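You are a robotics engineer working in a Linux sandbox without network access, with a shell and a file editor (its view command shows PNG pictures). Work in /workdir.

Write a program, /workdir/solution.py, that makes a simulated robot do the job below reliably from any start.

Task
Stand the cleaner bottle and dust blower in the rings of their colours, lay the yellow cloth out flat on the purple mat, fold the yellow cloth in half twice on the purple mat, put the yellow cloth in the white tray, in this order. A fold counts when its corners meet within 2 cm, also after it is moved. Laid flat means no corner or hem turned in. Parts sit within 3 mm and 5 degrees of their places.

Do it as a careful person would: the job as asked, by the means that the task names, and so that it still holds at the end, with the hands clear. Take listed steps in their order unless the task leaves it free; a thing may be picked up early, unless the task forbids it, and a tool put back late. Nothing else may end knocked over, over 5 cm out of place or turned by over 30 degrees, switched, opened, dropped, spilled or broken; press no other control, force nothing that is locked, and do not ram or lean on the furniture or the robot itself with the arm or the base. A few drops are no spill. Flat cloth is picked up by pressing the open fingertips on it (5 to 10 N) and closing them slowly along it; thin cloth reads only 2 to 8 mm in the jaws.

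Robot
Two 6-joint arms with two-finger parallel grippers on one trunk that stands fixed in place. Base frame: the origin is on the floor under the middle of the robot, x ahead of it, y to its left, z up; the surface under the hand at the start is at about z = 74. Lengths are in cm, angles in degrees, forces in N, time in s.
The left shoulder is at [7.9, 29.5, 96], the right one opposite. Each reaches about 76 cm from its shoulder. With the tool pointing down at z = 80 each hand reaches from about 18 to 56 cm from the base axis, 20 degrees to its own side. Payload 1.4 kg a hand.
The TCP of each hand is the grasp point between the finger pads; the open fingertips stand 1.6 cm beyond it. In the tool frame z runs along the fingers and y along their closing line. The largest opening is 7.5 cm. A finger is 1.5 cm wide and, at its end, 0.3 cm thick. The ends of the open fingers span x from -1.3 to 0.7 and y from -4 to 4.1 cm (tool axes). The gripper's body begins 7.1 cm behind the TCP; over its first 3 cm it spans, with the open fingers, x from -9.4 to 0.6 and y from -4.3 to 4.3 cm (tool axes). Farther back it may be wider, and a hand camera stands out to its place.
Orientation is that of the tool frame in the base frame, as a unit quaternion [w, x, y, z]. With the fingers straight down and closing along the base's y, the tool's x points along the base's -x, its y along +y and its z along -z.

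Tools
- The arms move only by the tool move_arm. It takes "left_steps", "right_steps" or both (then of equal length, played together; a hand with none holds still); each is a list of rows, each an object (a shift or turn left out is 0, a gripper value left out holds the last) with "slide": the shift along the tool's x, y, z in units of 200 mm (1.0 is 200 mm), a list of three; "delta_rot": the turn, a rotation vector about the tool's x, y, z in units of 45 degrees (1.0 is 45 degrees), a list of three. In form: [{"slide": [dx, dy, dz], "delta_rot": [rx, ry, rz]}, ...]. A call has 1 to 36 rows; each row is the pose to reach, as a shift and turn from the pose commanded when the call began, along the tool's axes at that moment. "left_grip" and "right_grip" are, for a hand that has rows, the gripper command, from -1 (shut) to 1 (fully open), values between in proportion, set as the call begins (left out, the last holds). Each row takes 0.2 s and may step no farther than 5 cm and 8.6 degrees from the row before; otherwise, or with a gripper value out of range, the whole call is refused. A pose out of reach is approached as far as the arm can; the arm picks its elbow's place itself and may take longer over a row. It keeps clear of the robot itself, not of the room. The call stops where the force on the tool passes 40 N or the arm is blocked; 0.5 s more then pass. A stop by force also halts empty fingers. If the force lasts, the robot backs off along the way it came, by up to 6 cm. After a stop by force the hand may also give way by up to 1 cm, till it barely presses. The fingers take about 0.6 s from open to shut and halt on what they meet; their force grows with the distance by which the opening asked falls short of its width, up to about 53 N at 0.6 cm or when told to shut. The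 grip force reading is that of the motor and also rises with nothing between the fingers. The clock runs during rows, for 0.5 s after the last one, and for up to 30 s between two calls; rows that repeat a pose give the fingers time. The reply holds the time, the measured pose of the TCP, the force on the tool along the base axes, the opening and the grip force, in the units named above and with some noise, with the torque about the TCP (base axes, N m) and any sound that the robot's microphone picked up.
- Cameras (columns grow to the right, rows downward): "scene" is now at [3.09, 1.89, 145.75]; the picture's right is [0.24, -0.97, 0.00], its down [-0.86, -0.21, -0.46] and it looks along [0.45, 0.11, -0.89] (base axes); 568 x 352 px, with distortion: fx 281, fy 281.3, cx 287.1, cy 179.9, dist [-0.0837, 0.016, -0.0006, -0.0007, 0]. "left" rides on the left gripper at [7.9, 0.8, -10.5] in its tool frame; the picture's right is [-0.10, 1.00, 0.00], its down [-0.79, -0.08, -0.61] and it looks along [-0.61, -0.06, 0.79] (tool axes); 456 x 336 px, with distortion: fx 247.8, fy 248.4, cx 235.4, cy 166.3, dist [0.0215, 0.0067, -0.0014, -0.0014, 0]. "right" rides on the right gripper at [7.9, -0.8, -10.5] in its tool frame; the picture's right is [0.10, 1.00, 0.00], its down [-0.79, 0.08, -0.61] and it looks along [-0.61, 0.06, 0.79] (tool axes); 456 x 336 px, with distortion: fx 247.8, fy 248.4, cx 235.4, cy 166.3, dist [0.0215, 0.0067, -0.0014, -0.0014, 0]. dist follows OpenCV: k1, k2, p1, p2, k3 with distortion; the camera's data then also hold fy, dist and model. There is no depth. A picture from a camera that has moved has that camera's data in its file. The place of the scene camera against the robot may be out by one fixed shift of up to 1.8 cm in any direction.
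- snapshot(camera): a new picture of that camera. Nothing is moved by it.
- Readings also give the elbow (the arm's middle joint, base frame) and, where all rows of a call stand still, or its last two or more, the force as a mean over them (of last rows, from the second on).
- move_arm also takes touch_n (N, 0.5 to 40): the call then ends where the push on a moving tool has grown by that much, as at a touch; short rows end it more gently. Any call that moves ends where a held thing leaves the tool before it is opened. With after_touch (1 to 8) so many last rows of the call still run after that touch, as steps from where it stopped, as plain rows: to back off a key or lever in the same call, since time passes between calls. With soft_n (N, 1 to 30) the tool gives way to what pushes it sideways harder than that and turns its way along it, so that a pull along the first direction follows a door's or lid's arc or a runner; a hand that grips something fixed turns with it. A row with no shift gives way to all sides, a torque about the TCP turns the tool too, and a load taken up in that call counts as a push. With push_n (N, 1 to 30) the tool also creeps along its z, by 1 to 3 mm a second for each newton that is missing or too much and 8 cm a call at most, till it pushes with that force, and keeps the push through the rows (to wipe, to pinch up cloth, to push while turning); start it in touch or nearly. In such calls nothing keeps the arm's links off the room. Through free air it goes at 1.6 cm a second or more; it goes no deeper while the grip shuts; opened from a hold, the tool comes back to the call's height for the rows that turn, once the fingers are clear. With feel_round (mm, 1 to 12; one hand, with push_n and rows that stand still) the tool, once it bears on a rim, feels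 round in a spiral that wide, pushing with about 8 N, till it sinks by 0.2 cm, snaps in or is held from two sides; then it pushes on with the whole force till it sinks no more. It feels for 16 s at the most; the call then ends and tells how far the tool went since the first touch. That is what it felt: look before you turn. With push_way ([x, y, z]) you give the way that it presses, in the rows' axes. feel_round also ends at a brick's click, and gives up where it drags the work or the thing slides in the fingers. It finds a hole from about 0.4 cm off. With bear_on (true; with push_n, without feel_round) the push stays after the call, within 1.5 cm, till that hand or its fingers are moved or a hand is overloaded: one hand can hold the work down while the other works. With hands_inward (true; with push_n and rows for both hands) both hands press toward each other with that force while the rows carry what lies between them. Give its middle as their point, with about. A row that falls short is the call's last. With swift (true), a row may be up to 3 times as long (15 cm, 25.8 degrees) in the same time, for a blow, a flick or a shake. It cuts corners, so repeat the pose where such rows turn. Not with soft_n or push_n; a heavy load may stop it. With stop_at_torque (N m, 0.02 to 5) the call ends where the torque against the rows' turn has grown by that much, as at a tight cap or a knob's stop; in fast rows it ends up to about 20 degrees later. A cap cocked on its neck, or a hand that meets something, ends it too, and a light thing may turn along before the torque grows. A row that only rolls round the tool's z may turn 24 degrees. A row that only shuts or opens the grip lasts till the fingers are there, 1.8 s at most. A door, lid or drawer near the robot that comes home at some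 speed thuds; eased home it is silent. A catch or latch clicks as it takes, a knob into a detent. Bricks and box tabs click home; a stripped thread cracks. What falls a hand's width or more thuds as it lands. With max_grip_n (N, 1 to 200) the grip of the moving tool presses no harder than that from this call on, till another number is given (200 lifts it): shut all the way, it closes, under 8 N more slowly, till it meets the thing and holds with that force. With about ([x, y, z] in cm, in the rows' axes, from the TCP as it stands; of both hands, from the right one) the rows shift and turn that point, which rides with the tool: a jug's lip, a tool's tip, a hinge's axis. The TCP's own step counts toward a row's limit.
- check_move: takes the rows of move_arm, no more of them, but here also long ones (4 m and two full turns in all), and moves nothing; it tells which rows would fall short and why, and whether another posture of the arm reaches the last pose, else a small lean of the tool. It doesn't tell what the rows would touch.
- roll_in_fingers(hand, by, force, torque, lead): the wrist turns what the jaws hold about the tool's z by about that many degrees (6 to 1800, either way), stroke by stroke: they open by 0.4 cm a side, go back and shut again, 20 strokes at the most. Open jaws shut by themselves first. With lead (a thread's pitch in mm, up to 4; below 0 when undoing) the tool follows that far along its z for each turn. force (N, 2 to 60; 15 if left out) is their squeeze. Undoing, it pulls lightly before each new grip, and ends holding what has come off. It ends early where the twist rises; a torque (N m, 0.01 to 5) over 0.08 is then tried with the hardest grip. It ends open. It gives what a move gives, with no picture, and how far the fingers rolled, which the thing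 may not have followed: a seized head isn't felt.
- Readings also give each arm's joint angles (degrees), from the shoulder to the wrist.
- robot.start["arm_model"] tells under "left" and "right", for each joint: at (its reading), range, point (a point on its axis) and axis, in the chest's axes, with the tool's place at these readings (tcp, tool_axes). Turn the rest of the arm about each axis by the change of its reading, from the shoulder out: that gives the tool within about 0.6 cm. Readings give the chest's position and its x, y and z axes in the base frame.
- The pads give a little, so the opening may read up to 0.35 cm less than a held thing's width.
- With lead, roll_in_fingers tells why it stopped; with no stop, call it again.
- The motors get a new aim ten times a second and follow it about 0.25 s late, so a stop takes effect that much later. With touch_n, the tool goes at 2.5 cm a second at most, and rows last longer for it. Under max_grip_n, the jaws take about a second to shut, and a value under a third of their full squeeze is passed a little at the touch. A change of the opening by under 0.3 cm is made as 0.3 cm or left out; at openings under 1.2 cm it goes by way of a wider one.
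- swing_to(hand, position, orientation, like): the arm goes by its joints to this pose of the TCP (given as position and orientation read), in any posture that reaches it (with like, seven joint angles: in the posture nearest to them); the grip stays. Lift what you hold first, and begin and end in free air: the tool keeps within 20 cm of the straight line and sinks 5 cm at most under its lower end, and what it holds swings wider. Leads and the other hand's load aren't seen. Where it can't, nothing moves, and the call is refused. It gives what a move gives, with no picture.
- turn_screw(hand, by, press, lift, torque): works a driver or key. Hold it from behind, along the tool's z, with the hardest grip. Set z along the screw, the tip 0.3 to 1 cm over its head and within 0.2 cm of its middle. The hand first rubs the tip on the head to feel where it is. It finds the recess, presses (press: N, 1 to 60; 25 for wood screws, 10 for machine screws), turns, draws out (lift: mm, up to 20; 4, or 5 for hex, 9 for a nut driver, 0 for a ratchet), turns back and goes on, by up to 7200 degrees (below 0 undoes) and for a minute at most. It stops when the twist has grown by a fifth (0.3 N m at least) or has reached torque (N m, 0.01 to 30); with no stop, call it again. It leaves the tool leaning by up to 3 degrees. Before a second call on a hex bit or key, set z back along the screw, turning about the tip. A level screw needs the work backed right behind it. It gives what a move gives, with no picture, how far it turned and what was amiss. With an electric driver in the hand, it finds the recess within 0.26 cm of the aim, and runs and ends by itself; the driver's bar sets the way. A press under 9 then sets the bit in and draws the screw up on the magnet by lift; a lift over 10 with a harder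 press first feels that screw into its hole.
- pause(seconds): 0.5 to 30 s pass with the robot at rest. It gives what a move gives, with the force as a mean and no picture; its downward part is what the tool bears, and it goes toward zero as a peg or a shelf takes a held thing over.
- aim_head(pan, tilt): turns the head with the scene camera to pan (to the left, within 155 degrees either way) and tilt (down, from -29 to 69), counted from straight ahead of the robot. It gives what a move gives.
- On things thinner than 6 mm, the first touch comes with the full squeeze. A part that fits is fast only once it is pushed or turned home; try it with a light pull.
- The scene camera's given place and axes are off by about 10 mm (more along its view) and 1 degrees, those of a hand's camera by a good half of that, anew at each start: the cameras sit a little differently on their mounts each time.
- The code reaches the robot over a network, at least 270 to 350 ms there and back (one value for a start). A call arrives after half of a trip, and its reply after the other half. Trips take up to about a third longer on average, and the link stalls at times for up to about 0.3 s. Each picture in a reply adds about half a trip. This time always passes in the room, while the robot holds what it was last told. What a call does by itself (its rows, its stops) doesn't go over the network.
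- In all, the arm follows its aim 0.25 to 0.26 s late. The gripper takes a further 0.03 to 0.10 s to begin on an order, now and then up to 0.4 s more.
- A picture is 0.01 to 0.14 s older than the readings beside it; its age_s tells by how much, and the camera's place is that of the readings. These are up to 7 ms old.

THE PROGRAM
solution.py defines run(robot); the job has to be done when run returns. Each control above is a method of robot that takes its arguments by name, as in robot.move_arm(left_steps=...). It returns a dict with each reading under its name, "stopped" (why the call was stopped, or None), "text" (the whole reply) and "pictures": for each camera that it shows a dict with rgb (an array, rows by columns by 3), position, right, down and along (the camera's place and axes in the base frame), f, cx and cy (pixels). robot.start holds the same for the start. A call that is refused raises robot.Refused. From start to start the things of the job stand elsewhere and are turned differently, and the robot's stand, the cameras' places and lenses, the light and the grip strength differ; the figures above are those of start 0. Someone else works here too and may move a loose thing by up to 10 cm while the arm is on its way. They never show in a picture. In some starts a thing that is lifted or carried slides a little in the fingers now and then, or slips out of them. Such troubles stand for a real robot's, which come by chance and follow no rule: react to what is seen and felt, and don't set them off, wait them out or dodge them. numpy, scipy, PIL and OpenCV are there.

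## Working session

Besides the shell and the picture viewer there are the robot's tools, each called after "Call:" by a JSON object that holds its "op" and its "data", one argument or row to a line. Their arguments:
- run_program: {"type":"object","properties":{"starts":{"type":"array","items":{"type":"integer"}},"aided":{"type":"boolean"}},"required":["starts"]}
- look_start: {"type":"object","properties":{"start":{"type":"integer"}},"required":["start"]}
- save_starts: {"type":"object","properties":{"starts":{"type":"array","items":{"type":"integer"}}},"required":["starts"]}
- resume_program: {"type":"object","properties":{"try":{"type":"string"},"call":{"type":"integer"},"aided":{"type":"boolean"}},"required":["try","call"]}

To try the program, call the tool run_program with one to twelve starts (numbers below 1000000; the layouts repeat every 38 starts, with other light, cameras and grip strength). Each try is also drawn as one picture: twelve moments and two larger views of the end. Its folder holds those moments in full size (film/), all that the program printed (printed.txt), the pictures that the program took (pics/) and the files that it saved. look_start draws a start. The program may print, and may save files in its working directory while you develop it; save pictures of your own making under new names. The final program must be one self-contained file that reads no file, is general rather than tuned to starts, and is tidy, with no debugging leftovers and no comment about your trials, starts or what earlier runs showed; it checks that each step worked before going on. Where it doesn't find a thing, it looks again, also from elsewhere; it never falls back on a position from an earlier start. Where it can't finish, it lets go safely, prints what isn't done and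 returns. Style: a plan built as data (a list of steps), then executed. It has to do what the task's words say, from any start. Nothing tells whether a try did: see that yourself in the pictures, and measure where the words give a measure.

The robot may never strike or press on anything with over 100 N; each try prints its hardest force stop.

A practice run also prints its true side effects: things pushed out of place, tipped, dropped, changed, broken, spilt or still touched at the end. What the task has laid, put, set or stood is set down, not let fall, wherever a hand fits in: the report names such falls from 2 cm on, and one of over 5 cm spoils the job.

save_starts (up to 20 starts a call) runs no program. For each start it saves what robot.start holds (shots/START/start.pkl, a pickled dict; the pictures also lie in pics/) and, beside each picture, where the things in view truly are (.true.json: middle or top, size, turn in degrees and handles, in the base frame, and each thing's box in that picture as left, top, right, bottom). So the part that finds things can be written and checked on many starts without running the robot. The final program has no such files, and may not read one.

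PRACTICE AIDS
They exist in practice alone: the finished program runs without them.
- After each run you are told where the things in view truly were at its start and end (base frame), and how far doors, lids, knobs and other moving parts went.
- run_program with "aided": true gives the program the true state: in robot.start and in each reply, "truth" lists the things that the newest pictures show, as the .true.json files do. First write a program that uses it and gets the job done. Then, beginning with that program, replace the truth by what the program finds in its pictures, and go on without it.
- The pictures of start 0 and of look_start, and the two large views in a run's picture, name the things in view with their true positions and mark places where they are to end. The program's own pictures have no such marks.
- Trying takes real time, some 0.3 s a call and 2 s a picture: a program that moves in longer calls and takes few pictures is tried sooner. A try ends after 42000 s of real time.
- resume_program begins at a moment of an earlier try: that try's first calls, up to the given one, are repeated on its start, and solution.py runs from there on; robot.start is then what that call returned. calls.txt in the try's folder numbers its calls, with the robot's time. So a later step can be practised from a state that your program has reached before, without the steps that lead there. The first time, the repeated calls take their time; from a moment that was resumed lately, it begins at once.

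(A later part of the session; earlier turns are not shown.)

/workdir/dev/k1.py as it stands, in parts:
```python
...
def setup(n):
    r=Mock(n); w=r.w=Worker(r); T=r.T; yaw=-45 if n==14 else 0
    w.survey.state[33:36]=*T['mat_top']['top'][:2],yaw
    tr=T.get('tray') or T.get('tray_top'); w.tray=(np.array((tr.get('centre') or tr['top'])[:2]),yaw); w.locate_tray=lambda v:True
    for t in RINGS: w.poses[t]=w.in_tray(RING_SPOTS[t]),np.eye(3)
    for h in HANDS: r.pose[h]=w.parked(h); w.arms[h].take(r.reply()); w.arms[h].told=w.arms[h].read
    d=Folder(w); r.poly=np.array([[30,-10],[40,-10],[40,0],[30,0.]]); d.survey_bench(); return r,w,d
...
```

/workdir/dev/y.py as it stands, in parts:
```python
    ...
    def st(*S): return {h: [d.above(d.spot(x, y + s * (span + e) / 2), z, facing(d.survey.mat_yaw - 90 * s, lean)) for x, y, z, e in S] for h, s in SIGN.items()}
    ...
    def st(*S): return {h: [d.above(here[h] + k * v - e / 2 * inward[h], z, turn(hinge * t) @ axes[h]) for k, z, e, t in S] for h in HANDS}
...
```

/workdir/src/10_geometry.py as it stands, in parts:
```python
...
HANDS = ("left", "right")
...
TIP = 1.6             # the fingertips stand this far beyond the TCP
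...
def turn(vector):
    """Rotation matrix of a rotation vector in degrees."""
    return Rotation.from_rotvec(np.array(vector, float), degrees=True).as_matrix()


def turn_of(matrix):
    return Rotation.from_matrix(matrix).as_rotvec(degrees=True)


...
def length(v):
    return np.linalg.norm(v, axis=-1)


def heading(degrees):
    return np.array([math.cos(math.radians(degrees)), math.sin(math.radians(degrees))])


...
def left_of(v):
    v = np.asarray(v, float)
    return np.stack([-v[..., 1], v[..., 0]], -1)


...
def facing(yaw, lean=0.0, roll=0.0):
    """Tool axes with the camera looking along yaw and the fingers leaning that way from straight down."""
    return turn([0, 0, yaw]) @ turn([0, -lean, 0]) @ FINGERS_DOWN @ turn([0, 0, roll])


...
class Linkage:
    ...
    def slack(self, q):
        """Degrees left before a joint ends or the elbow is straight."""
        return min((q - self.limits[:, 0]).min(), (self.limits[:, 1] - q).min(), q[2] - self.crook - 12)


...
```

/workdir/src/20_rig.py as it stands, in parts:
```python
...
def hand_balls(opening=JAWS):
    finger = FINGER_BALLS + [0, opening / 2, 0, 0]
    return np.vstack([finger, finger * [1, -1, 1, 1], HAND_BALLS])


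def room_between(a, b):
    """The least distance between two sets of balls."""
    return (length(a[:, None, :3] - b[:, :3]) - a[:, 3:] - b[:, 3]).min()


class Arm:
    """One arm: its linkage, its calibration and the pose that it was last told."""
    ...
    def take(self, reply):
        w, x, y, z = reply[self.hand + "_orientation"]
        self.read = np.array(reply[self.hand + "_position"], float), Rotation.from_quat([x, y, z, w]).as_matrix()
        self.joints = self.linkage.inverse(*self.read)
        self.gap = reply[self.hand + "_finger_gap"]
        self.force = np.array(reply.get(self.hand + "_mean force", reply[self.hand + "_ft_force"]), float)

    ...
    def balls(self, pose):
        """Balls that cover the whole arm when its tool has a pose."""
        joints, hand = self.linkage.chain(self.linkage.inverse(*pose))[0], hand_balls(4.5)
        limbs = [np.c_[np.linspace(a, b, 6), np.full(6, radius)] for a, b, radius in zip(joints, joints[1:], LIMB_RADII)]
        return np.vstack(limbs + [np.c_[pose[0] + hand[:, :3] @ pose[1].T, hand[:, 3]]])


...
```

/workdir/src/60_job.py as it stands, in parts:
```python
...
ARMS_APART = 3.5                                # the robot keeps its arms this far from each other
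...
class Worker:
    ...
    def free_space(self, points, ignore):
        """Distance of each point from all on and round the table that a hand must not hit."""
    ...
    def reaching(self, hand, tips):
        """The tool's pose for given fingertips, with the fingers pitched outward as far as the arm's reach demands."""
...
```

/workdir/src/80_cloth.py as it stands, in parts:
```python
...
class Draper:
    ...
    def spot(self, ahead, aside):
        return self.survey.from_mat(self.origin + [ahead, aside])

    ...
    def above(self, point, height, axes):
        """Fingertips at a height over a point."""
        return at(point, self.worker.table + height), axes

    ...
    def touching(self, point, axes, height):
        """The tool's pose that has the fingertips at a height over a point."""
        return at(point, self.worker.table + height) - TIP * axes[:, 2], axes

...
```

View /workdir/view/a.png

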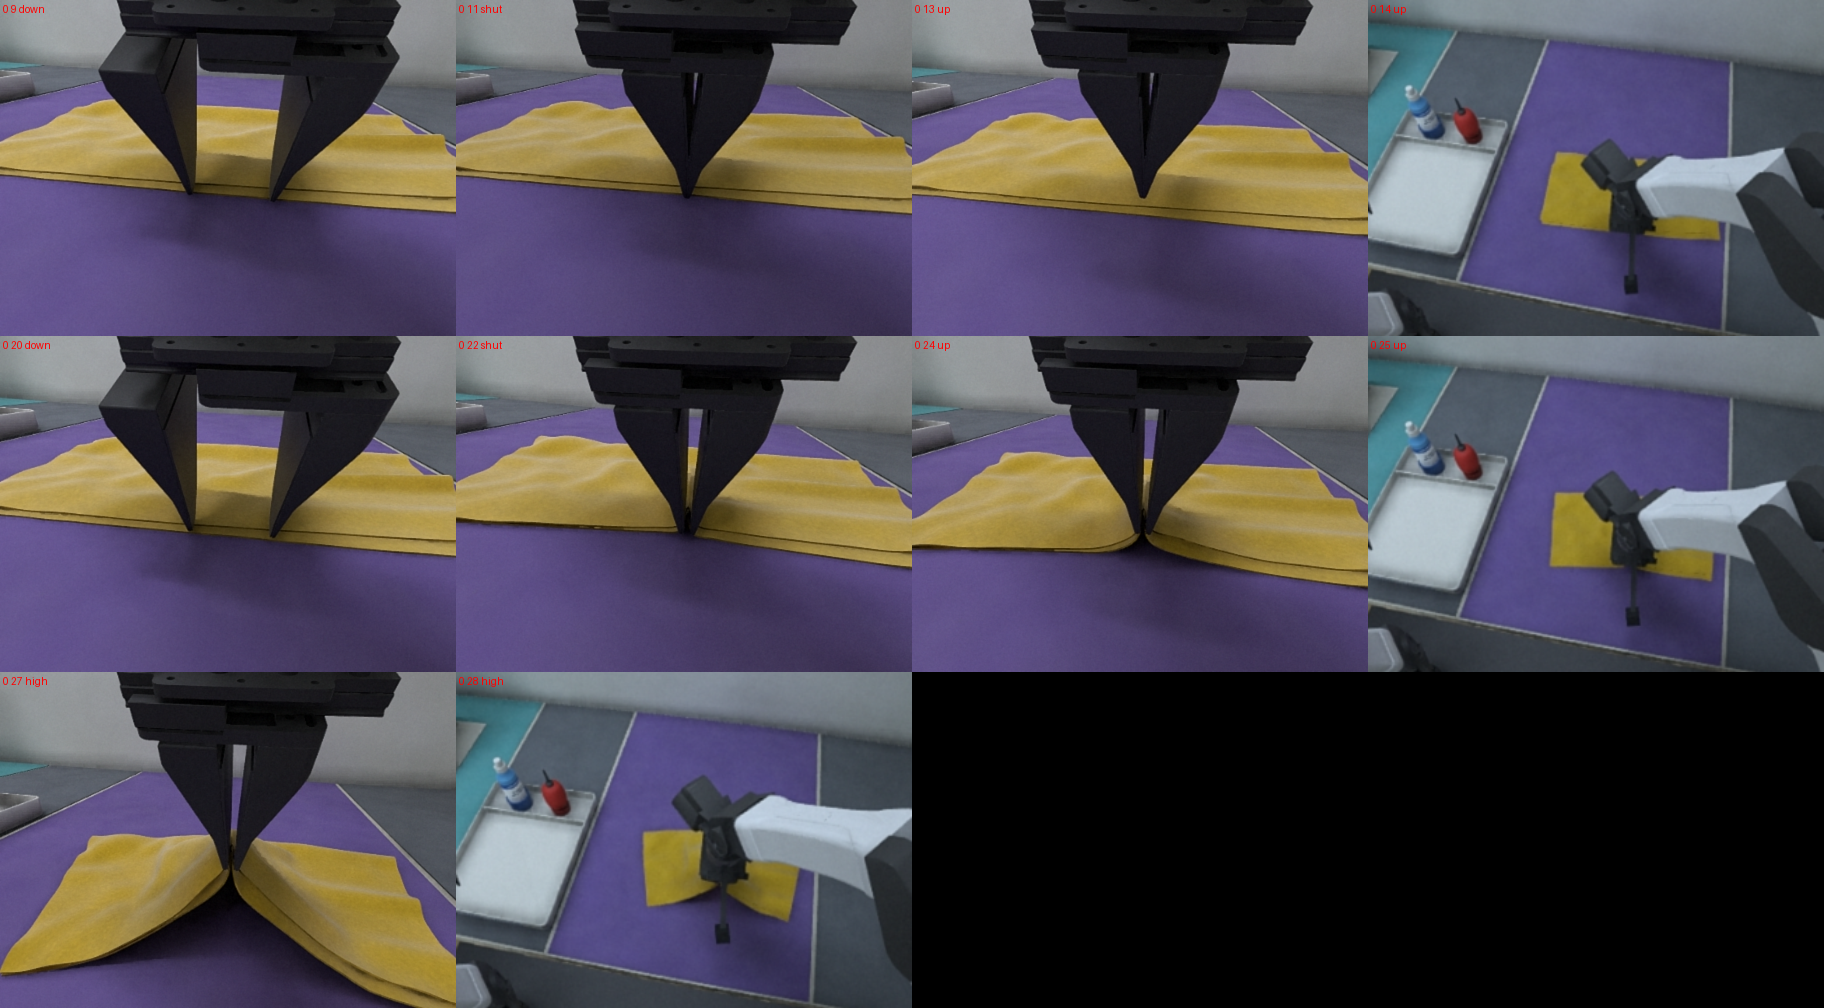

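```bash
cd /workdir && cat dev/k1.py | head -12; cat > dev/k4.py <<'EOF'
import sys
exec(open('/workdir/dev/k1.py').read().split("if __name__")[0])
r,w,d=setup(int(sys.argv[1]))
print('origin',d.origin,'spot0',d.spot(0,0),'near',d.near,'tray',d.tray_side, 'mat',w.survey.mat_middle)
def check(h,P):
    bl=hand_balls(4.5); pts=np.vstack([q[0]+bl[:,:3]@q[1].T for q in P])
    return min(min(w.arms[h].slack(q)/4 for q in P),(w.free_space(pts,None)-np.tile(bl[:,3],len(P))).min())
for beta in (0,15,30,45,60,-30,-45):
  O,S=('right','left') if beta>=0 else ('left','right')
  for cx,cy in ((38,0),(42,0),(42,-5),(46,0)):
    n=heading(beta); t=left_of(n); c=d.spot(cx,cy); opts={}
    for h,p,ways,leans in ((O,c-8.5*n,(0,),(15,25,35)),(S,c+7.6*n,(0,180),(-20,-8,0,8,20,30,40))):
        opts[h]=[]
        for way in ways:
            for lean in leans:
                a=facing(beta+way,lean); P=[d.touching(p,a,0)]+[w.reaching(h,d.above(p+k*t,z,a)) for k,z in ((-13,20),(7,1.5))]
                opts[h].append((check(h,P),way,lean,[w.arms[h].balls(q) for q in P],max(length(turn_of(a.T@q[1])) for q in P)))
    res=[(min(a[0],b[0],*(room_between(x,y)-ARMS_APART for x,y in zip(a[3],b[3]))),a,b) for a in opts[O] for b in opts[S]]
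    m,a,b=max(res,key=lambda e:e[0]-0.02*e[1][4]-0.02*e[2][4])
    print(beta,(cx,cy),'m %.1f O lean %d (%.1f, pitch %.0f) S way %d lean %d (%.1f, pitch %.0f)'%(m,a[2],a[0],a[4],b[1],b[2],b[0],b[4]),np.round([room_between(x,y)-ARMS_APART for x,y in zip(a[3],b[3])],1),flush=True)
EOF
python dev/k4.py 0
```

```text
import sys
src=open('/workdir/dev/mock.py').read().split("for n in sys.argv")[0]; exec(src)
def setup(n):
    r=Mock(n); w=r.w=Worker(r); T=r.T; yaw=-45 if n==14 else 0
    w.survey.state[33:36]=*T['mat_top']['top'][:2],yaw
    tr=T.get('tray') or T.get('tray_top'); w.tray=(np.array((tr.get('centre') or tr['top'])[:2]),yaw); w.locate_tray=lambda v:True
    for t in RINGS: w.poses[t]=w.in_tray(RING_SPOTS[t]),np.eye(3)
    for h in HANDS: r.pose[h]=w.parked(h); w.arms[h].take(r.reply()); w.arms[h].told=w.arms[h].read
    d=Folder(w); r.poly=np.array([[30,-10],[40,-10],[40,0],[30,0.]]); d.survey_bench(); return r,w,d
if __name__=='__main__':
  r,w,d=setup(int(sys.argv[1]))
  print(w.survey.mat_middle,d.spot(0,0),d.near,d.tray_side)
origin [-54.59  -4.5 ] spot0 [0.01 4.1 ] near 19.990000000000002 tray 29.999999999999996 mat [54.6  8.6]
0 (38, 0) m -4.1 O lean 25 (-3.0, pitch 0) S way 0 lean 30 (2.4, pitch 4) [-3.3 -3.4 -4.1]
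0 (42, 0) m -2.8 O lean 35 (-0.2, pitch 0) S way 0 lean 30 (2.2, pitch 9) [-2.4 -2.8 -2.4]
0 (42, -5) m -3.7 O lean 35 (-0.2, pitch 0) S way 0 lean 40 (2.2, pitch 10) [-2.9 -3.7 -3. ]
0 (46, 0) m -3.4 O lean 35 (3.8, pitch 0) S way 0 lean 20 (2.1, pitch 22) [-2.5 -3.4 -2.5]
15 (38, 0) m -4.1 O lean 25 (-4.1, pitch 0) S way 0 lean 40 (2.3, pitch 3) [-3.4 -3.6 -3.6]
15 (42, 0) m -2.6 O lean 35 (-1.2, pitch 0) S way 0 lean 0 (1.8, pitch 32) [-0.1 -2.6 -0.1]
15 (42, -5) m -2.7 O lean 35 (-1.2, pitch 0) S way 0 lean 8 (2.2, pitch 33) [-1.6 -2.7 -1.6]
15 (46, 0) m -3.5 O lean 35 (2.8, pitch 0) S way 0 lean 20 (2.7, pitch 26) [-2.5 -3.5 -2.5]
30 (38, 0) m -2.3 O lean 15 (-2.3, pitch 0) S way 0 lean -20 (2.8, pitch 35) [ 1.7 -1.4  1.7]
30 (42, 0) m -1.0 O lean 35 (-0.7, pitch 0) S way 0 lean -8 (2.3, pitch 35) [ 1.7 -1.   1.7]
30 (42, -5) m -0.7 O lean 35 (-0.7, pitch 0) S way 180 lean 8 (-0.4, pitch 31) [ 1.5  0.3 -0.7]
30 (46, 0) m -2.4 O lean 35 (3.3, pitch 0) S way 0 lean 8 (1.8, pitch 33) [-1.6 -2.4 -1.6]
45 (38, 0) m -0.6 O lean 15 (-0.6, pitch 0) S way 180 lean 20 (1.1, pitch 20) [-0.5 -0.6 -0.5]
45 (42, 0) m 1.4 O lean 35 (1.4, pitch 0) S way 0 lean -20 (2.2, pitch 36) [4.7 3.  4.7]
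45 (42, -5) m 1.4 O lean 35 (1.4, pitch 0) S way 180 lean 20 (2.2, pitch 32) [3.4 2.4 3.4]
45 (46, 0) m 0.4 O lean 35 (5.4, pitch 0) S way 0 lean -8 (0.8, pitch 38) [1.7 0.4 1.7]
60 (38, 0) m 1.9 O lean 15 (2.3, pitch 0) S way 180 lean 40 (1.9, pitch 19) [3.6 3.9 3.6]
60 (42, 0) m 3.0 O lean 35 (4.9, pitch 0) S way 180 lean 20 (3.0, pitch 23) [3.4 3.4 3.4]
60 (42, -5) m 2.9 O lean 35 (4.9, pitch 0) S way 180 lean 20 (2.9, pitch 27) [3.4 3.6 3.4]
60 (46, 0) m 2.4 O lean 35 (8.9, pitch 0) S way 180 lean 20 (2.4, pitch 30) [3.4 3.  3.4]
-30 (38, 0) m -1.2 O lean 35 (-1.2, pitch 0) S way 180 lean -8 (2.0, pitch 2) [-0.7 -0.7 -1. ]
-30 (42, 0) m -0.9 O lean 35 (2.8, pitch 0) S way 180 lean 8 (-0.5, pitch 31) [ 1.5 -0.9  1. ]
-30 (42, -5) m -1.9 O lean 35 (2.8, pitch 0) S way 0 lean 0 (2.1, pitch 12) [-0.1 -0.1 -1.9]
-30 (46, 0) m -3.0 O lean 35 (6.8, pitch 0) S way 0 lean 30 (2.6, pitch 14) [-2.4 -2.4 -3. ]
-45 (38, 0) m 2.2 O lean 35 (2.4, pitch 0) S way 180 lean 20 (2.2, pitch 5) [3.4 3.4 3.4]
-45 (42, 0) m 2.0 O lean 35 (6.4, pitch 0) S way 180 lean 20 (2.0, pitch 13) [3.4 3.3 3.3]
-45 (42, -5) m 2.0 O lean 35 (6.4, pitch 0) S way 0 lean -20 (2.0, pitch 16) [4.7 4.1 3.2]
-45 (46, 0) m -0.2 O lean 35 (7.3, pitch 0) S way 180 lean 0 (1.3, pitch 17) [ 0.7  0.7 -0.2]
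```

```bash
cd /workdir && ls runs | tr '\n' ' ' | cut -c1-1500; echo; grep -H "FOLD1\|rough1\|far-near" runs/0[5-8]*/dbg.txt | sed 's/runs.//; s/.dbg.txt//' | cut -c1-130
```

```text
002_start1 005_start0 006_start0 007_start1 007_start16 007_start17 007_start7 008_start1 008_start11 008_start16 008_start17 008_start27 008_start3 008_start4 008_start7 009_start16 009_start3 009_start4 009_start7 010_start0 010_start1 010_start14 010_start16 010_start2 010_start20 010_start27 010_start28 010_start5 010_start7 011_start0 011_start1 011_start14 011_start16 011_start27 011_start28 011_start5 011_start7 012_start0 013_start0 014_start0 015_start0 016_start0 017_start0 018_start0 018_start1 018_start2 018_start3 018_start5 018_start7 019_start0 020_start0 021_start0 022_start0 023_start0 024_start0 025_start0 026_start0 027_start0 028_start0 029_start0 030_start0 031_start0 032_start0 033_start0 034_start0 035_start0 036_start0 037_start0 038_start0 039_start0 040_start0 041_start0 042_start0 043_start0 044_start0 045_start0 046_start0 047_start0 048_start0 049_start0 050_start0 051_start0 052_start0 052_start1 052_start10 052_start2 052_start27 052_start3 052_start4 052_start5 052_start6 052_start7 052_start8 052_start9 053_start8 054_start0 055_start0 056_start0 057_start0 058_start0 059_start0 060_start0 061_start0 062_start0 063_start0 064_start0 065_start0 066_start0 067_start0 068_start0 069_start0 070_start0 071_start0 072_start0 073_start0 074_start0 075_start8 076_start0 077_start0 078_start0 079_start0 080_start0 081_start0 082_start0 

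052_start0:[175] == FOLD1 max 1.76  L 1.76 (-0.7 -0.8 1.4) R 1.10 (0.7 0.8 0.3)
052_start2:[217] == FOLD1 max 2.33  L 2.33 (-1.2 -1.9 0.6) R 0.94 (0.4 0.8 0.3)
052_start9:[221] == FOLD1 max 2.17  L 1.72 (1.6 -0.5 0.4) R 2.17 (1.2 -0.2 1.8)
052_start9:[448] == FOLD1 max 2.13  L 2.13 (-0.2 -2.0 0.7) R 1.17 (-0.6 -0.0 1.0)
056_start0:[19] == FOLD1 max 1.39  L 1.14 (0.3 -0.0 1.1) R 1.39 (0.3 -0.8 1.1)
057_start0:[19] == FOLD1 max 2.16  L 0.41 (-0.0 -0.1 0.4) R 2.16 (-0.4 1.6 1.4)
060_start0:[29] == FOLD1 max 3.36  L 3.36 (3.1 -1.1 0.7) R 1.91 (0.2 -1.9 0.0)
064_start0:[80] == FOLD1 max 7.05  L 7.05 (-6.4 3.0 0.6) R 4.67 (-2.8 -3.7 0.5)
066_start0:[10] pinch left gap 0.22 far-near 0.52 right gap 0.58 far-near -0.24
066_start0:[18] == FOLD1 max 2.20  L 2.20 (-1.9 1.1 0.1) R 1.15 (0.6 -0.9 0.4)
069_start0:[30] == FOLD1 max 7.16  L 7.10 (-7.1 0.2 0.0) R 7.16 (-7.0 1.1 1.1)
070_start0:[9] pinch left gap 0.20 far-near -1.70 right gap 0.22 far-near -2.79
070_start0:[17] == FOLD1 max 2.72  L 1.52 (-0.1 -1.5 0.2) R 2.72 (-2.3 -1.4 0.4)
072_start0:[19] == rough1 max 1.70  L 1.04 (0.3 1.0 0.0) R 1.70 (-1.2 1.1 0.5)
072_start0:[60] == FOLD1 max 1.24  L 0.97 (0.2 0.9 0.3) R 1.24 (-0.2 1.0 0.7)
076_start0:[18] == rough1 max 3.98  L 1.71 (-0.2 1.7 0.0) R 3.98 (3.6 -1.7 0.0)
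076_start0:[50] == FOLD1 max 1.40  L 0.79 (0.6 0.5 0.1) R 1.40 (1.1 0.7 0.5)
```

```bash
cd /workdir && cat src/30_survey.py | sed -n 1,200p
```

```text
# ---------------------------------------------------------------- calibration against the mat

MAT = np.array([69.2, 49.2])                    # depth and width
TIP_SEEN = np.array([0.62, 3.95, 1.32])        # the corner of an open finger that its camera sees as its end


def mat_border(view):
    """Pixels where the purple meets its pale border."""
    mask = cv2.morphologyEx(view.colour("purple").astype(np.uint8), cv2.MORPH_OPEN, np.ones((3, 3)))
    green = view.smooth[..., 1]
    found = [np.zeros((0, 2))]
    for outline in outlines(mask, 300):
        pixels, normals = outline[::4], outward(outline)[::4]
        edge, rise = steepest(green, pixels, normals, 3)
        inside, outside = sample(green, edge - 3 * normals), sample(green, edge + 1.5 * normals)
        keep = view.shows(edge, 5) & (rise > 0.07 * inside) & (outside > 1.2 * inside)
        keep &= sample(view.saturation, edge + 1.5 * normals) < 0.3
        found.append(edge[keep])
    return np.vstack(found)


def finger_ends(views):
    """The ends of both open fingers, which stay dark while the room behind them changes."""
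    light = np.mean([view.value for view in views], 0)
    floor = np.percentile(light[230:], 30)
    mask = cv2.morphologyEx((light < (floor + np.median(light[60:200])) / 2).astype(np.uint8), cv2.MORPH_OPEN, np.ones((3, 3)))
    count, labels, stats, _ = cv2.connectedComponentsWithStats(mask[:235])
    fingers = sorted((k for k in range(1, count) if stats[k, 1] + stats[k, 3] == 235), key=lambda k: -stats[k, 4])[:2]
    ends = []
    for k in sorted(fingers, key=lambda k: stats[k, 0]):
        v = stats[k, 1]
        u = int(np.flatnonzero(labels[v] == k).mean())
        if not (90 < v < 200 and 100 < u < 370):
            return None
        patch = cv2.resize(light[v - 8:v + 16, u - 12:u + 12], None, fx=4, fy=4, interpolation=cv2.INTER_CUBIC)
        shape = outlines(patch < (np.median(patch[:16]) + np.percentile(patch[-24:], 10)) / 2)
        if not shape:
            return None
        ends.append((shape[0][shape[0][:, 1] <= shape[0][:, 1].min() + 5].mean(0) + 0.5) / 4 - 0.5 + [u - 12, v - 8])
    return np.array(ends) if len(ends) == 2 else None


class Survey:
    """Finds the joints' offsets, the cameras' mounts and the mat's place from pictures of its border."""

    PARTS = {"left": slice(0, 12), "right": slice(12, 24), "scene": slice(24, 33), "mat": slice(33, 37)}
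    ARM_SPREAD = [1.0, 1.0, 1.5, 2.0, 2.0, 2.0, 0.6, 0.6, 0.8, 0.7, 0.7, 0.7]
    SPREAD = np.array(ARM_SPREAD * 2 + [0.8, 0.8, 1.2, 1.0, 1.0, 1.0, 1.0, 1.0, 1.0] + [30, 30, 30, 0.3])

    def __init__(self, rig):
        self.rig = rig
        self.state = np.zeros(37)
        self.prior = np.zeros(37)
        self.state[36] = self.prior[36] = 74.0
        self.borders = []
        self.fingers = {}
        self.mounts = {}

    @property
    def table(self):
        return self.state[36]

    @property
    def mat_middle(self):
        return self.state[33:35]

    @property
    def mat_yaw(self):
        return self.state[35]

    def to_mat(self, xy):
        return (np.asarray(xy)[..., :2] - self.mat_middle) @ turn([0, 0, self.mat_yaw])[:2, :2]

    def from_mat(self, xy):
        return np.asarray(xy, float) @ turn([0, 0, self.mat_yaw])[:2, :2].T + self.mat_middle

    def camera(self, view, state):
        """True place and axes of the camera that took a picture."""
        part = state[self.PARTS[view.name]]
        position, axes = view.given
        if view.name == "scene":
            return position + axes @ part[:3] + part[6:], axes @ turn(part[3:6])
        true = self.rig.arms[view.name].linkage.forward(view.joints + part[:6])
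        change = true[1] @ view.tool[1].T
        return true[0] + change @ (position + axes @ part[6:9] - view.tool[0]), change @ axes @ turn(part[9:])

    def view(self, name, picture):
        view = View(picture)
        view.name = name
        if name in HANDS:
            arm = self.rig.arms[name]
            view.joints, view.tool, view.hand_pose, view.gap = arm.joints, arm.read, arm.pose, arm.gap
            self.mounts.setdefault(name, ((view.given[0] - arm.read[0]) @ arm.read[1], arm.read[1].T @ view.given[1]))
        view.position, view.axes = self.camera(view, self.state)
        return view

    def look(self, name):
        return self.view(name, self.rig.call("snapshot", camera=name)["pictures"][name])

    def add(self, view):
        """Takes a picture into the calibration."""
        pixels = mat_border(view)
        if len(pixels) > 20:
            self.borders.append((view, view.local_rays(pixels)))

    def add_fingers(self, views):
        """Takes the fingertips of one hand into the calibration, from several of its pictures."""
        ends = finger_ends(views)
        if ends is not None:
            self.fingers[views[0].name] = views[0].local_rays(ends)

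    def tips_seen(self, hand, state):
        """Both open fingertips in the axes of their camera."""
        part = state[self.PARTS[hand]]
        position, axes = self.mounts[hand]
        return (TIP_SEEN * [[1, -1, 1], [1, 1, 1]] - position - axes @ part[6:9]) @ axes @ turn(part[9:])

    def border_misses(self, view, rays, state):
        """By how many pixels each ray misses each of the mat's four edges, and where it meets the table."""
        position, axes = self.camera(view, state)
        frame = turn([0, 0, state[35]])
        origin = (position - state[[33, 34, 36]]) @ frame
        rays = rays @ axes.T @ frame
        normals = unit(np.array([[origin[2], 0, side * MAT[0] / 2 - origin[0]] for side in (1, -1)] +
                                [[0, origin[2], side * MAT[1] / 2 - origin[1]] for side in (1, -1)]))
        return rays @ normals.T * view.focal, origin[:2] - rays[:, :2] * origin[2] / np.minimum(rays[:, 2:], -1e-3)

    def find_mat(self, view):
        """First guess of the mat's place: the rectangle that runs through most of the border."""
        points = view.on_plane(mat_border(view), self.table)[:, :2]
        inside = view.on_plane(np.argwhere(view.colour("purple"))[::25, ::-1], self.table)[:, :2]
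        if len(points) < 40 or len(inside) < 100:
            return False
        middle = np.median(inside, 0)
        shifts = np.arange(-25, 25, 0.5)
        best = (0,)
        for yaw in bearing(middle) + np.arange(-44, 45):
            frame = turn([0, 0, yaw])[:2, :2]
            local = (points - middle) @ frame
            votes = [np.exp(-((np.abs(local[:, k] - shifts[:, None]) - MAT[k] / 2) / 1.5) ** 2).sum(1) -
                     len(points) * (np.abs(((inside - middle) @ frame)[:, k] - shifts[:, None]) > MAT[k] / 2 + 3).mean(1)
                     for k in (0, 1)]
            best = max(best, (votes[0].max() + votes[1].max(), yaw, *(middle + frame @ shifts[[v.argmax() for v in votes]])))
        self.state[33:36] = self.prior[33:36] = best[2], best[3], best[1]
        return best[0] > 30

    def solve(self, scales=(16, 8, 4, 2, 1, 0.7, 0.7)):
        """Robust least squares over all pictures so far; gives the typical miss in pixels."""
        for scale in scales:
            normal = np.diag(self.SPREAD ** -2.0)
            slope = normal @ (self.state - self.prior)
            seen = []
            for name, misses, sigma in self.terms(scale):
                columns = np.r_[self.PARTS[name], self.PARTS["mat"]]
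                miss = misses(self.state)
                change = np.array([misses(self.state + 1e-3 * np.eye(37)[k]) - miss for k in columns]) * 1e3
                weight = 1 / sigma ** 2 / (1 + (miss / scale) ** 2) ** 2 if sigma > 1 else np.full(len(miss), sigma ** -2)
                normal[np.ix_(columns, columns)] += change * weight @ change.T
                slope[columns] += change @ (weight * miss)
                seen.append(miss)
            self.state = self.state - np.linalg.solve(normal, slope)
        for hand in HANDS:
            self.rig.arms[hand].offsets = self.state[self.PARTS[hand]][:6]
        return np.median(np.abs(np.concatenate(seen)))

    def terms(self, scale):
        for view, rays in self.borders:
            misses, spots = self.border_misses(view, rays, self.state)
            beyond = np.abs(spots) > MAT / 2 + scale
            edge = (np.abs(misses) + 1e3 * beyond[:, [1, 1, 0, 0]]).argmin(1)
            pick = np.arange(len(rays)), edge
            yield view.name, lambda s, v=view, r=rays, p=pick: self.border_misses(v, r, s)[0][p], 4.0
        for hand, rays in self.fingers.items():
            yield hand, lambda s, h=hand, r=rays: 250 * (unit(self.tips_seen(h, s)) - r).ravel(), 0.8
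```

```bash
cd /workdir && cat > dev/pin.py <<'EOF'
# roll, hand shift and force round every pressed closing of some runs
import sys,pickle,numpy as np,os
exec(''.join(open('/workdir/src/'+f).read() for f in sorted(os.listdir('/workdir/src')) if f.endswith('.py')))
np.set_printoptions(suppress=True,linewidth=200,precision=2)
S=pickle.load(open('/workdir/runs/018_start0/stood.pkl','rb'))
for run in sys.argv[1:]:
    D=pickle.load(open(f'/workdir/runs/{run}/log.pkl','rb')); L=D['log']; st=dict(D['start']); 
    if 'arm_model' not in st: st.update(S['start'])
    for i,(name,kw,r,_) in enumerate(L):
        if name=='move_arm' and 'push_n' in kw:
            for k,h in enumerate(HANDS):
                if kw.get(h+'_grip')==-1:
                    a=Arm(h,st); a.offsets=S['state'][12*k:12*k+6]; out=[]; P=[]
                    moves=[l for l in L[:i+1] if 'left_position' in l[2] and l[0]=='move_arm'][-5:]
                    for l in moves:
                        a.take(l[2]); p,R=a.pose; P.append(p+TIP*R[:,2])
                        out.append('%5.1f/%4.2f'%(math.degrees(math.asin(R[2,1])),P[-1][2]-S['state'][36]))
                    print(run[:3],i+1,h[0],'F',kw['push_n'],'y',R[:2,1].round(1),'roll/h',' '.join(out),'shift y %.2f'%((P[-1]-P[-2])@R[:,1]),'gap',moves[-2][2][h+'_finger_gap'],a.gap,'F',np.array(moves[-2][2][h+'_ft_force']),'T',np.array(moves[-2][2][h+'_ft_torque']))
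EOF
python dev/pin.py 056_start0 057_start0 066_start0 070_start0 072_start0 076_start0 082_start0 | cut -c1-200
```

```text
056 10 l F 6 y [ 1. -0.] roll/h   0.3/2.67   0.3/0.73   0.2/0.09   0.2/0.10  -0.2/0.10 shift y -0.05 gap 4.0 0.28 F [-1.2  0.   7.6] T [ 0.    0.16 -0.01]
056 10 r F 6 y [-1.   0.1] roll/h   0.2/2.48   0.4/0.64   0.4/-0.20   0.4/-0.25   0.4/-0.25 shift y -0.12 gap 4.01 0.25 F [-1.9 -0.6  7.1] T [-0.05  0.06  0.02]
057 10 l F 6 y [ 1. -0.] roll/h  -0.0/2.67   0.2/0.69  -0.1/0.08  -0.1/0.09   0.1/0.09 shift y 0.02 gap 4.0 0.28 F [-1.5  1.   7.9] T [-0.03  0.15 -0.01]
057 10 r F 6 y [-1.   0.1] roll/h   0.2/2.39   0.2/0.69   0.2/-0.16   0.2/-0.27   0.4/-0.22 shift y 0.04 gap 4.0 0.26 F [-1.  -0.9  7.1] T [-0.03  0.14  0.03]
066 9 l F 10 y [1. 0.] roll/h  -0.2/5.06  -0.0/0.92  -0.1/0.04  -0.1/0.06  -0.5/0.02 shift y -0.08 gap 4.49 0.22 F [-1.1  0.1 12.4] T [0.02 0.28 0.03]
066 9 r F 10 y [-1.  0.] roll/h   0.0/4.90   0.2/0.83   0.5/-0.28   0.4/-0.25   0.5/-0.25 shift y 0.17 gap 4.5 0.58 F [-1.  -0.4 11.3] T [-0.04  0.23 -0.01]
066 25 l F 8 y [-0.  1.] roll/h   0.1/4.90   0.0/1.13   0.1/0.22   0.1/0.22   0.4/0.22 shift y 0.17 gap 7.48 0.35 F [-0.5  1.4 10.3] T [-0.04  0.   -0.01]
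066 55 l F 8 y [ 1.  -0.1] roll/h   0.3/5.12   0.4/1.21   0.2/0.33   0.3/0.26  -0.3/0.18 shift y -0.13 gap 4.5 0.28 F [-2.7  1.   8.5] T [ 0.   -0.09 -0.02]
070 8 l F 7 y [1. 0.] roll/h  -0.0/5.09   0.1/0.92  -0.0/0.09  -0.0/0.09   0.1/0.07 shift y 0.10 gap 3.98 0.2 F [-0.5 -0.8  8.1] T [0.   0.16 0.02]
070 8 r F 7 y [-1.  0.] roll/h   0.1/4.79   0.1/0.94   0.1/-0.15   0.1/-0.21   0.5/-0.24 shift y 0.04 gap 4.0 0.22 F [-2. -1.  8.] T [-0.02  0.16 -0.02]
072 10 l F 7 y [1. 0.] roll/h  -0.1/2.50  -0.2/0.65  -0.2/0.07  -0.2/0.09  -0.2/0.06 shift y -0.03 gap 4.0 0.28 F [-3.1  1.4  9. ] T [ 0.    0.1  -0.02]
072 10 r F 7 y [-1.  0.] roll/h   0.0/2.62   0.0/0.77   0.1/-0.19   0.1/-0.21   0.6/-0.23 shift y 0.24 gap 4.0 0.28 F [-0.7 -0.5  8.6] T [-0.05  0.14  0.  ]
076 9 l F 7 y [1. 0.] roll/h   0.1/2.62   0.1/0.53  -0.1/0.07  -0.1/0.08  -0.5/0.05 shift y -0.30 gap 3.98 0.24 F [-0.4  0.5  9.1] T [0.01 0.2  0.  ]
076 9 r F 7 y [-1.  0.] roll/h   0.2/2.54   0.0/0.75   0.3/-0.20   0.3/-0.22   0.2/-0.25 shift y -0.00 gap 4.0 0.28 F [-2.2 -1.4  7.2] T [-0.02  0.12  0.03]
076 57 l F 7 y [-0.1  1. ] roll/h  -0.3/2.02  -0.4/1.01  -0.4/0.26  -0.4/0.25  -0.3/0.24 shift y -0.01 gap 4.0 0.22 F [ 2.5 -1.6  9.3] T [0.15 0.   0.04]
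082 10 r F 7 y [-0.1  1. ] roll/h   0.2/2.63   0.2/0.99   0.1/0.06  -0.2/0.05  -0.2/0.05 shift y 0.10 gap 4.48 0.0 F [-2.7 -4.2  8.7] T [0.1  0.03 0.02]
082 21 r F 7 y [-0.1  1. ] roll/h   0.0/2.59   0.0/1.34  -0.0/0.23  -0.1/0.18  -1.3/0.16 shift y -0.50 gap 4.45 0.35 F [-1.3 -0.4  9.4] T [-0.22  0.07 -0.09]
```

```bash
cd /workdir && cat > dev/k5.py <<'EOF'
import sys
exec(open('/workdir/dev/k1.py').read().split("if __name__")[0])
def ax(lean,roll,tw=0): return turn([-roll,0,0])@facing(tw,lean)     # roll>0: wrist to the left
def check(h,q):
    bl=hand_balls(4.5); pts=q[0]+bl[:,:3]@q[1].T
    return min(w.arms[h].slack(q)/4,(w.free_space(pts,None)-bl[:,3]).min())
r,w,d=setup(0)
for Y in (4,-4.4):
 for X in (50,52):
  print('Y',Y,'spine',X)
  for ol in (25,32):
    O0=d.touching(np.array([X-17,Y]),ax(ol,0),0); row=[]
    for sl in (0,8,16,24):
      S0=d.touching(np.array([X-.3,Y]),ax(sl,0),0)
      row.append('S%d(%.1f): '%(sl,check('left',S0))+' '.join('%.1f'%(room_between(w.arms['left'].balls(S0),w.arms['right'].balls(d.touching(np.array([X-17,Y]),ax(ol,-ro),1.5)))-ARMS_APART) for ro in (20,30,40)))
    print(' O lean',ol,'m %.1f'%check('right',O0),'rolled %.1f'%check('right',d.touching(np.array([X-17,Y]),ax(ol,-40),1.5)),' | '.join(row))
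    for y,z in ((-13,20),(0,8),(7,1.5)):
      row=[]
      for orr,sr in ((-20,20),(0,35),(15,45),(25,50),(30,55)):
        O=w.reaching('right',d.above(np.array([X-17,Y+y]),z,ax(ol,orr))); S=w.reaching('left',d.above(np.array([X-.3,Y+y]),z,ax(12,sr)))
        row.append('%d/%d: %.1f %.1f %.1f p%.0f,%.0f'%(orr,sr,check('right',O),check('left',S),room_between(w.arms['left'].balls(S),w.arms['right'].balls(O))-ARMS_APART,length(turn_of(O[1].T@ax(ol,orr))),length(turn_of(S[1].T@ax(12,sr)))))
      print('      ',(y,z),' | '.join(row))
EOF
python dev/k5.py
```

```text
Y 4 spine 50
 O lean 25 m 0.5 rolled 0.5 S0(-7.5): -2.2 -1.6 -0.5 | S8(4.9): -3.5 -2.8 -1.5 | S16(9.8): -3.6 -3.0 -1.9 | S24(13.3): -3.2 -3.1 -2.6
       (-13, 20) -20/20: 11.5 2.8 -1.1 p0,10 | 0/35: 9.4 2.6 -2.8 p0,0 | 15/45: 6.1 8.1 -3.5 p0,0 | 25/50: 3.7 9.9 -4.1 p0,0 | 30/55: 2.4 11.6 -4.1 p0,0
       (0, 8) -20/20: 0.9 11.5 -2.0 p0,0 | 0/35: 1.2 14.4 -2.8 p0,0 | 15/45: 1.0 12.7 -3.5 p0,0 | 25/50: 0.8 11.5 -4.1 p0,0 | 30/55: 0.5 10.3 -4.0 p2,0
       (7, 1.5) -20/20: 0.5 14.9 -2.0 p0,0 | 0/35: 0.5 12.9 -2.8 p0,0 | 15/45: 0.5 10.2 -3.5 p0,0 | 25/50: 0.1 8.6 -2.8 p7,0 | 30/55: -0.2 6.9 -2.3 p12,0
 O lean 32 m -0.4 rolled -0.4 S0(-7.5): -0.8 -0.3 0.7 | S8(4.9): -2.1 -1.5 -0.4 | S16(9.8): -2.5 -1.9 -1.0 | S24(13.3): -2.3 -2.2 -1.8
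       (-13, 20) -20/20: 9.8 2.8 -0.3 p0,10 | 0/35: 10.2 2.6 -1.7 p0,0 | 15/45: 7.8 8.1 -2.3 p0,0 | 25/50: 5.5 9.9 -2.8 p0,0 | 30/55: 4.2 11.6 -2.8 p0,0
       (0, 8) -20/20: -0.4 11.5 -1.0 p0,0 | 0/35: -0.3 14.4 -1.7 p0,0 | 15/45: -0.3 12.7 -2.3 p0,0 | 25/50: -0.4 11.5 -2.8 p0,0 | 30/55: -0.4 10.3 -2.8 p0,0
       (7, 1.5) -20/20: -0.4 14.9 -1.0 p0,0 | 0/35: -0.4 12.9 -1.7 p0,0 | 15/45: -0.4 10.2 -2.3 p0,0 | 25/50: -0.6 8.6 -2.5 p4,0 | 30/55: -0.8 6.9 -3.0 p9,0
Y 4 spine 52
 O lean 25 m 2.5 rolled 2.5 S0(-14.6): -2.2 -1.6 -0.5 | S8(-0.3): -3.5 -2.8 -1.5 | S16(7.4): -3.6 -3.0 -1.9 | S24(11.5): -3.2 -3.1 -2.6
       (-13, 20) -20/20: 12.0 2.2 -1.0 p0,13 | 0/35: 9.5 2.7 -2.3 p0,4 | 15/45: 6.2 5.2 -3.5 p0,0 | 25/50: 3.8 7.5 -4.1 p0,0 | 30/55: 2.5 9.4 -4.1 p0,0
       (0, 8) -20/20: 2.8 9.3 -2.0 p0,0 | 0/35: 2.9 12.5 -2.8 p0,0 | 15/45: 2.8 12.6 -3.5 p0,0 | 25/50: 2.7 11.4 -4.1 p0,0 | 30/55: 2.0 10.2 -3.9 p3,0
       (7, 1.5) -20/20: 2.5 12.9 -2.0 p0,0 | 0/35: 2.5 12.9 -2.8 p0,0 | 15/45: 2.5 10.2 -3.5 p0,0 | 25/50: 1.9 8.6 -2.4 p9,0 | 30/55: 1.6 6.9 -2.1 p14,0
 O lean 32 m 1.6 rolled 1.6 S0(-14.6): -0.8 -0.3 0.7 | S8(-0.3): -2.1 -1.5 -0.4 | S16(7.4): -2.5 -1.9 -1.0 | S24(11.5): -2.3 -2.2 -1.8
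       (-13, 20) -20/20: 10.3 2.2 -0.4 p0,13 | 0/35: 10.7 2.7 -1.3 p0,4 | 15/45: 8.2 5.2 -2.3 p0,0 | 25/50: 5.8 7.5 -2.8 p0,0 | 30/55: 4.6 9.4 -2.8 p0,0
       (0, 8) -20/20: 1.6 9.3 -1.0 p0,0 | 0/35: 1.7 12.5 -1.7 p0,0 | 15/45: 1.6 12.6 -2.3 p0,0 | 25/50: 1.6 11.4 -2.8 p0,0 | 30/55: 1.6 10.2 -3.1 p0,0
       (7, 1.5) -20/20: 1.6 12.9 -1.0 p0,0 | 0/35: 1.6 12.9 -1.7 p0,0 | 15/45: 1.6 10.2 -2.3 p0,0 | 25/50: 1.4 8.6 -2.3 p5,0 | 30/55: 1.1 6.9 -2.6 p10,0
Y -4.4 spine 50
 O lean 25 m 0.5 rolled 0.5 S0(-25.9): -2.2 -1.6 -0.5 | S8(-13.9): -3.5 -2.8 -1.5 | S16(-1.1): -3.6 -3.0 -1.9 | S24(6.7): -3.2 -3.1 -2.6
       (-13, 20) -20/20: 8.1 2.8 -0.7 p0,21 | 0/35: 9.7 2.0 -1.2 p0,10 | 15/45: 8.1 2.4 -3.1 p0,3 | 25/50: 6.5 3.3 -4.1 p0,0 | 30/55: 5.5 6.2 -4.1 p0,0
       (0, 8) -20/20: 0.9 6.5 -2.0 p0,0 | 0/35: 1.2 11.5 -2.8 p0,0 | 15/45: 1.0 13.7 -3.5 p0,0 | 25/50: 0.8 12.8 -4.1 p0,0 | 30/55: 0.7 11.8 -4.1 p0,0
       (7, 1.5) -20/20: 0.5 12.1 -2.0 p0,0 | 0/35: 0.5 14.8 -2.8 p0,0 | 15/45: 0.5 12.9 -3.5 p0,0 | 25/50: 0.5 11.7 -4.1 p0,0 | 30/55: 0.5 10.5 -4.1 p0,0
 O lean 32 m -0.4 rolled -0.4 S0(-25.9): -0.8 -0.3 0.7 | S8(-13.9): -2.1 -1.5 -0.4 | S16(-1.1): -2.5 -1.9 -1.0 | S24(6.7): -2.3 -2.2 -1.8
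       (-13, 20) -20/20: 7.7 2.8 -0.3 p0,21 | 0/35: 9.1 2.0 -0.4 p0,10 | 15/45: 9.9 2.4 -2.0 p0,3 | 25/50: 8.3 3.3 -2.8 p0,0 | 30/55: 7.4 6.2 -2.8 p0,0
       (0, 8) -20/20: -0.4 6.5 -1.0 p0,0 | 0/35: -0.3 11.5 -1.7 p0,0 | 15/45: -0.3 13.7 -2.3 p0,0 | 25/50: -0.4 12.8 -2.8 p0,0 | 30/55: -0.4 11.8 -2.8 p0,0
       (7, 1.5) -20/20: -0.4 12.1 -1.0 p0,0 | 0/35: -0.4 14.8 -1.7 p0,0 | 15/45: -0.4 12.9 -2.3 p0,0 | 25/50: -0.4 11.7 -2.8 p0,0 | 30/55: -0.4 10.5 -2.8 p0,0
Y -4.4 spine 52
 O lean 25 m 2.5 rolled 2.5 S0(-33.0): -2.2 -1.6 -0.5 | S8(-20.5): -3.5 -2.8 -1.5 | S16(-8.6): -3.6 -3.0 -1.9 | S24(3.7): -3.2 -3.1 -2.6
       (-13, 20) -20/20: 9.7 2.4 -0.8 p0,24 | 0/35: 10.4 2.3 -0.9 p0,14 | 15/45: 8.3 2.2 -2.4 p0,7 | 25/50: 6.7 1.8 -3.8 p0,3 | 30/55: 5.9 2.8 -4.1 p0,0
       (0, 8) -20/20: 2.8 3.1 -2.0 p0,0 | 0/35: 2.9 9.2 -2.8 p0,0 | 15/45: 2.8 11.8 -3.5 p0,0 | 25/50: 2.7 12.7 -4.1 p0,0 | 30/55: 2.6 11.6 -4.1 p0,0
       (7, 1.5) -20/20: 2.5 10.0 -2.0 p0,0 | 0/35: 2.5 12.9 -2.8 p0,0 | 15/45: 2.5 12.8 -3.5 p0,0 | 25/50: 2.5 11.6 -4.1 p0,0 | 30/55: 2.5 10.4 -4.1 p0,0
 O lean 32 m 1.6 rolled 1.6 S0(-33.0): -0.8 -0.3 0.7 | S8(-20.5): -2.1 -1.5 -0.4 | S16(-8.6): -2.5 -1.9 -1.0 | S24(3.7): -2.3 -2.2 -1.8
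       (-13, 20) -20/20: 9.3 2.4 -0.5 p0,24 | 0/35: 10.6 2.3 -0.2 p0,14 | 15/45: 10.3 2.2 -1.5 p0,7 | 25/50: 8.8 1.8 -2.6 p0,3 | 30/55: 7.9 2.8 -2.8 p0,0
       (0, 8) -20/20: 1.6 3.1 -1.0 p0,0 | 0/35: 1.7 9.2 -1.7 p0,0 | 15/45: 1.6 11.8 -2.3 p0,0 | 25/50: 1.6 12.7 -2.8 p0,0 | 30/55: 1.6 11.6 -2.8 p0,0
       (7, 1.5) -20/20: 1.6 10.0 -1.0 p0,0 | 0/35: 1.6 12.9 -1.7 p0,0 | 15/45: 1.6 12.8 -2.3 p0,0 | 25/50: 1.6 11.6 -2.8 p0,0 | 30/55: 1.6 10.4 -2.8 p0,0
```

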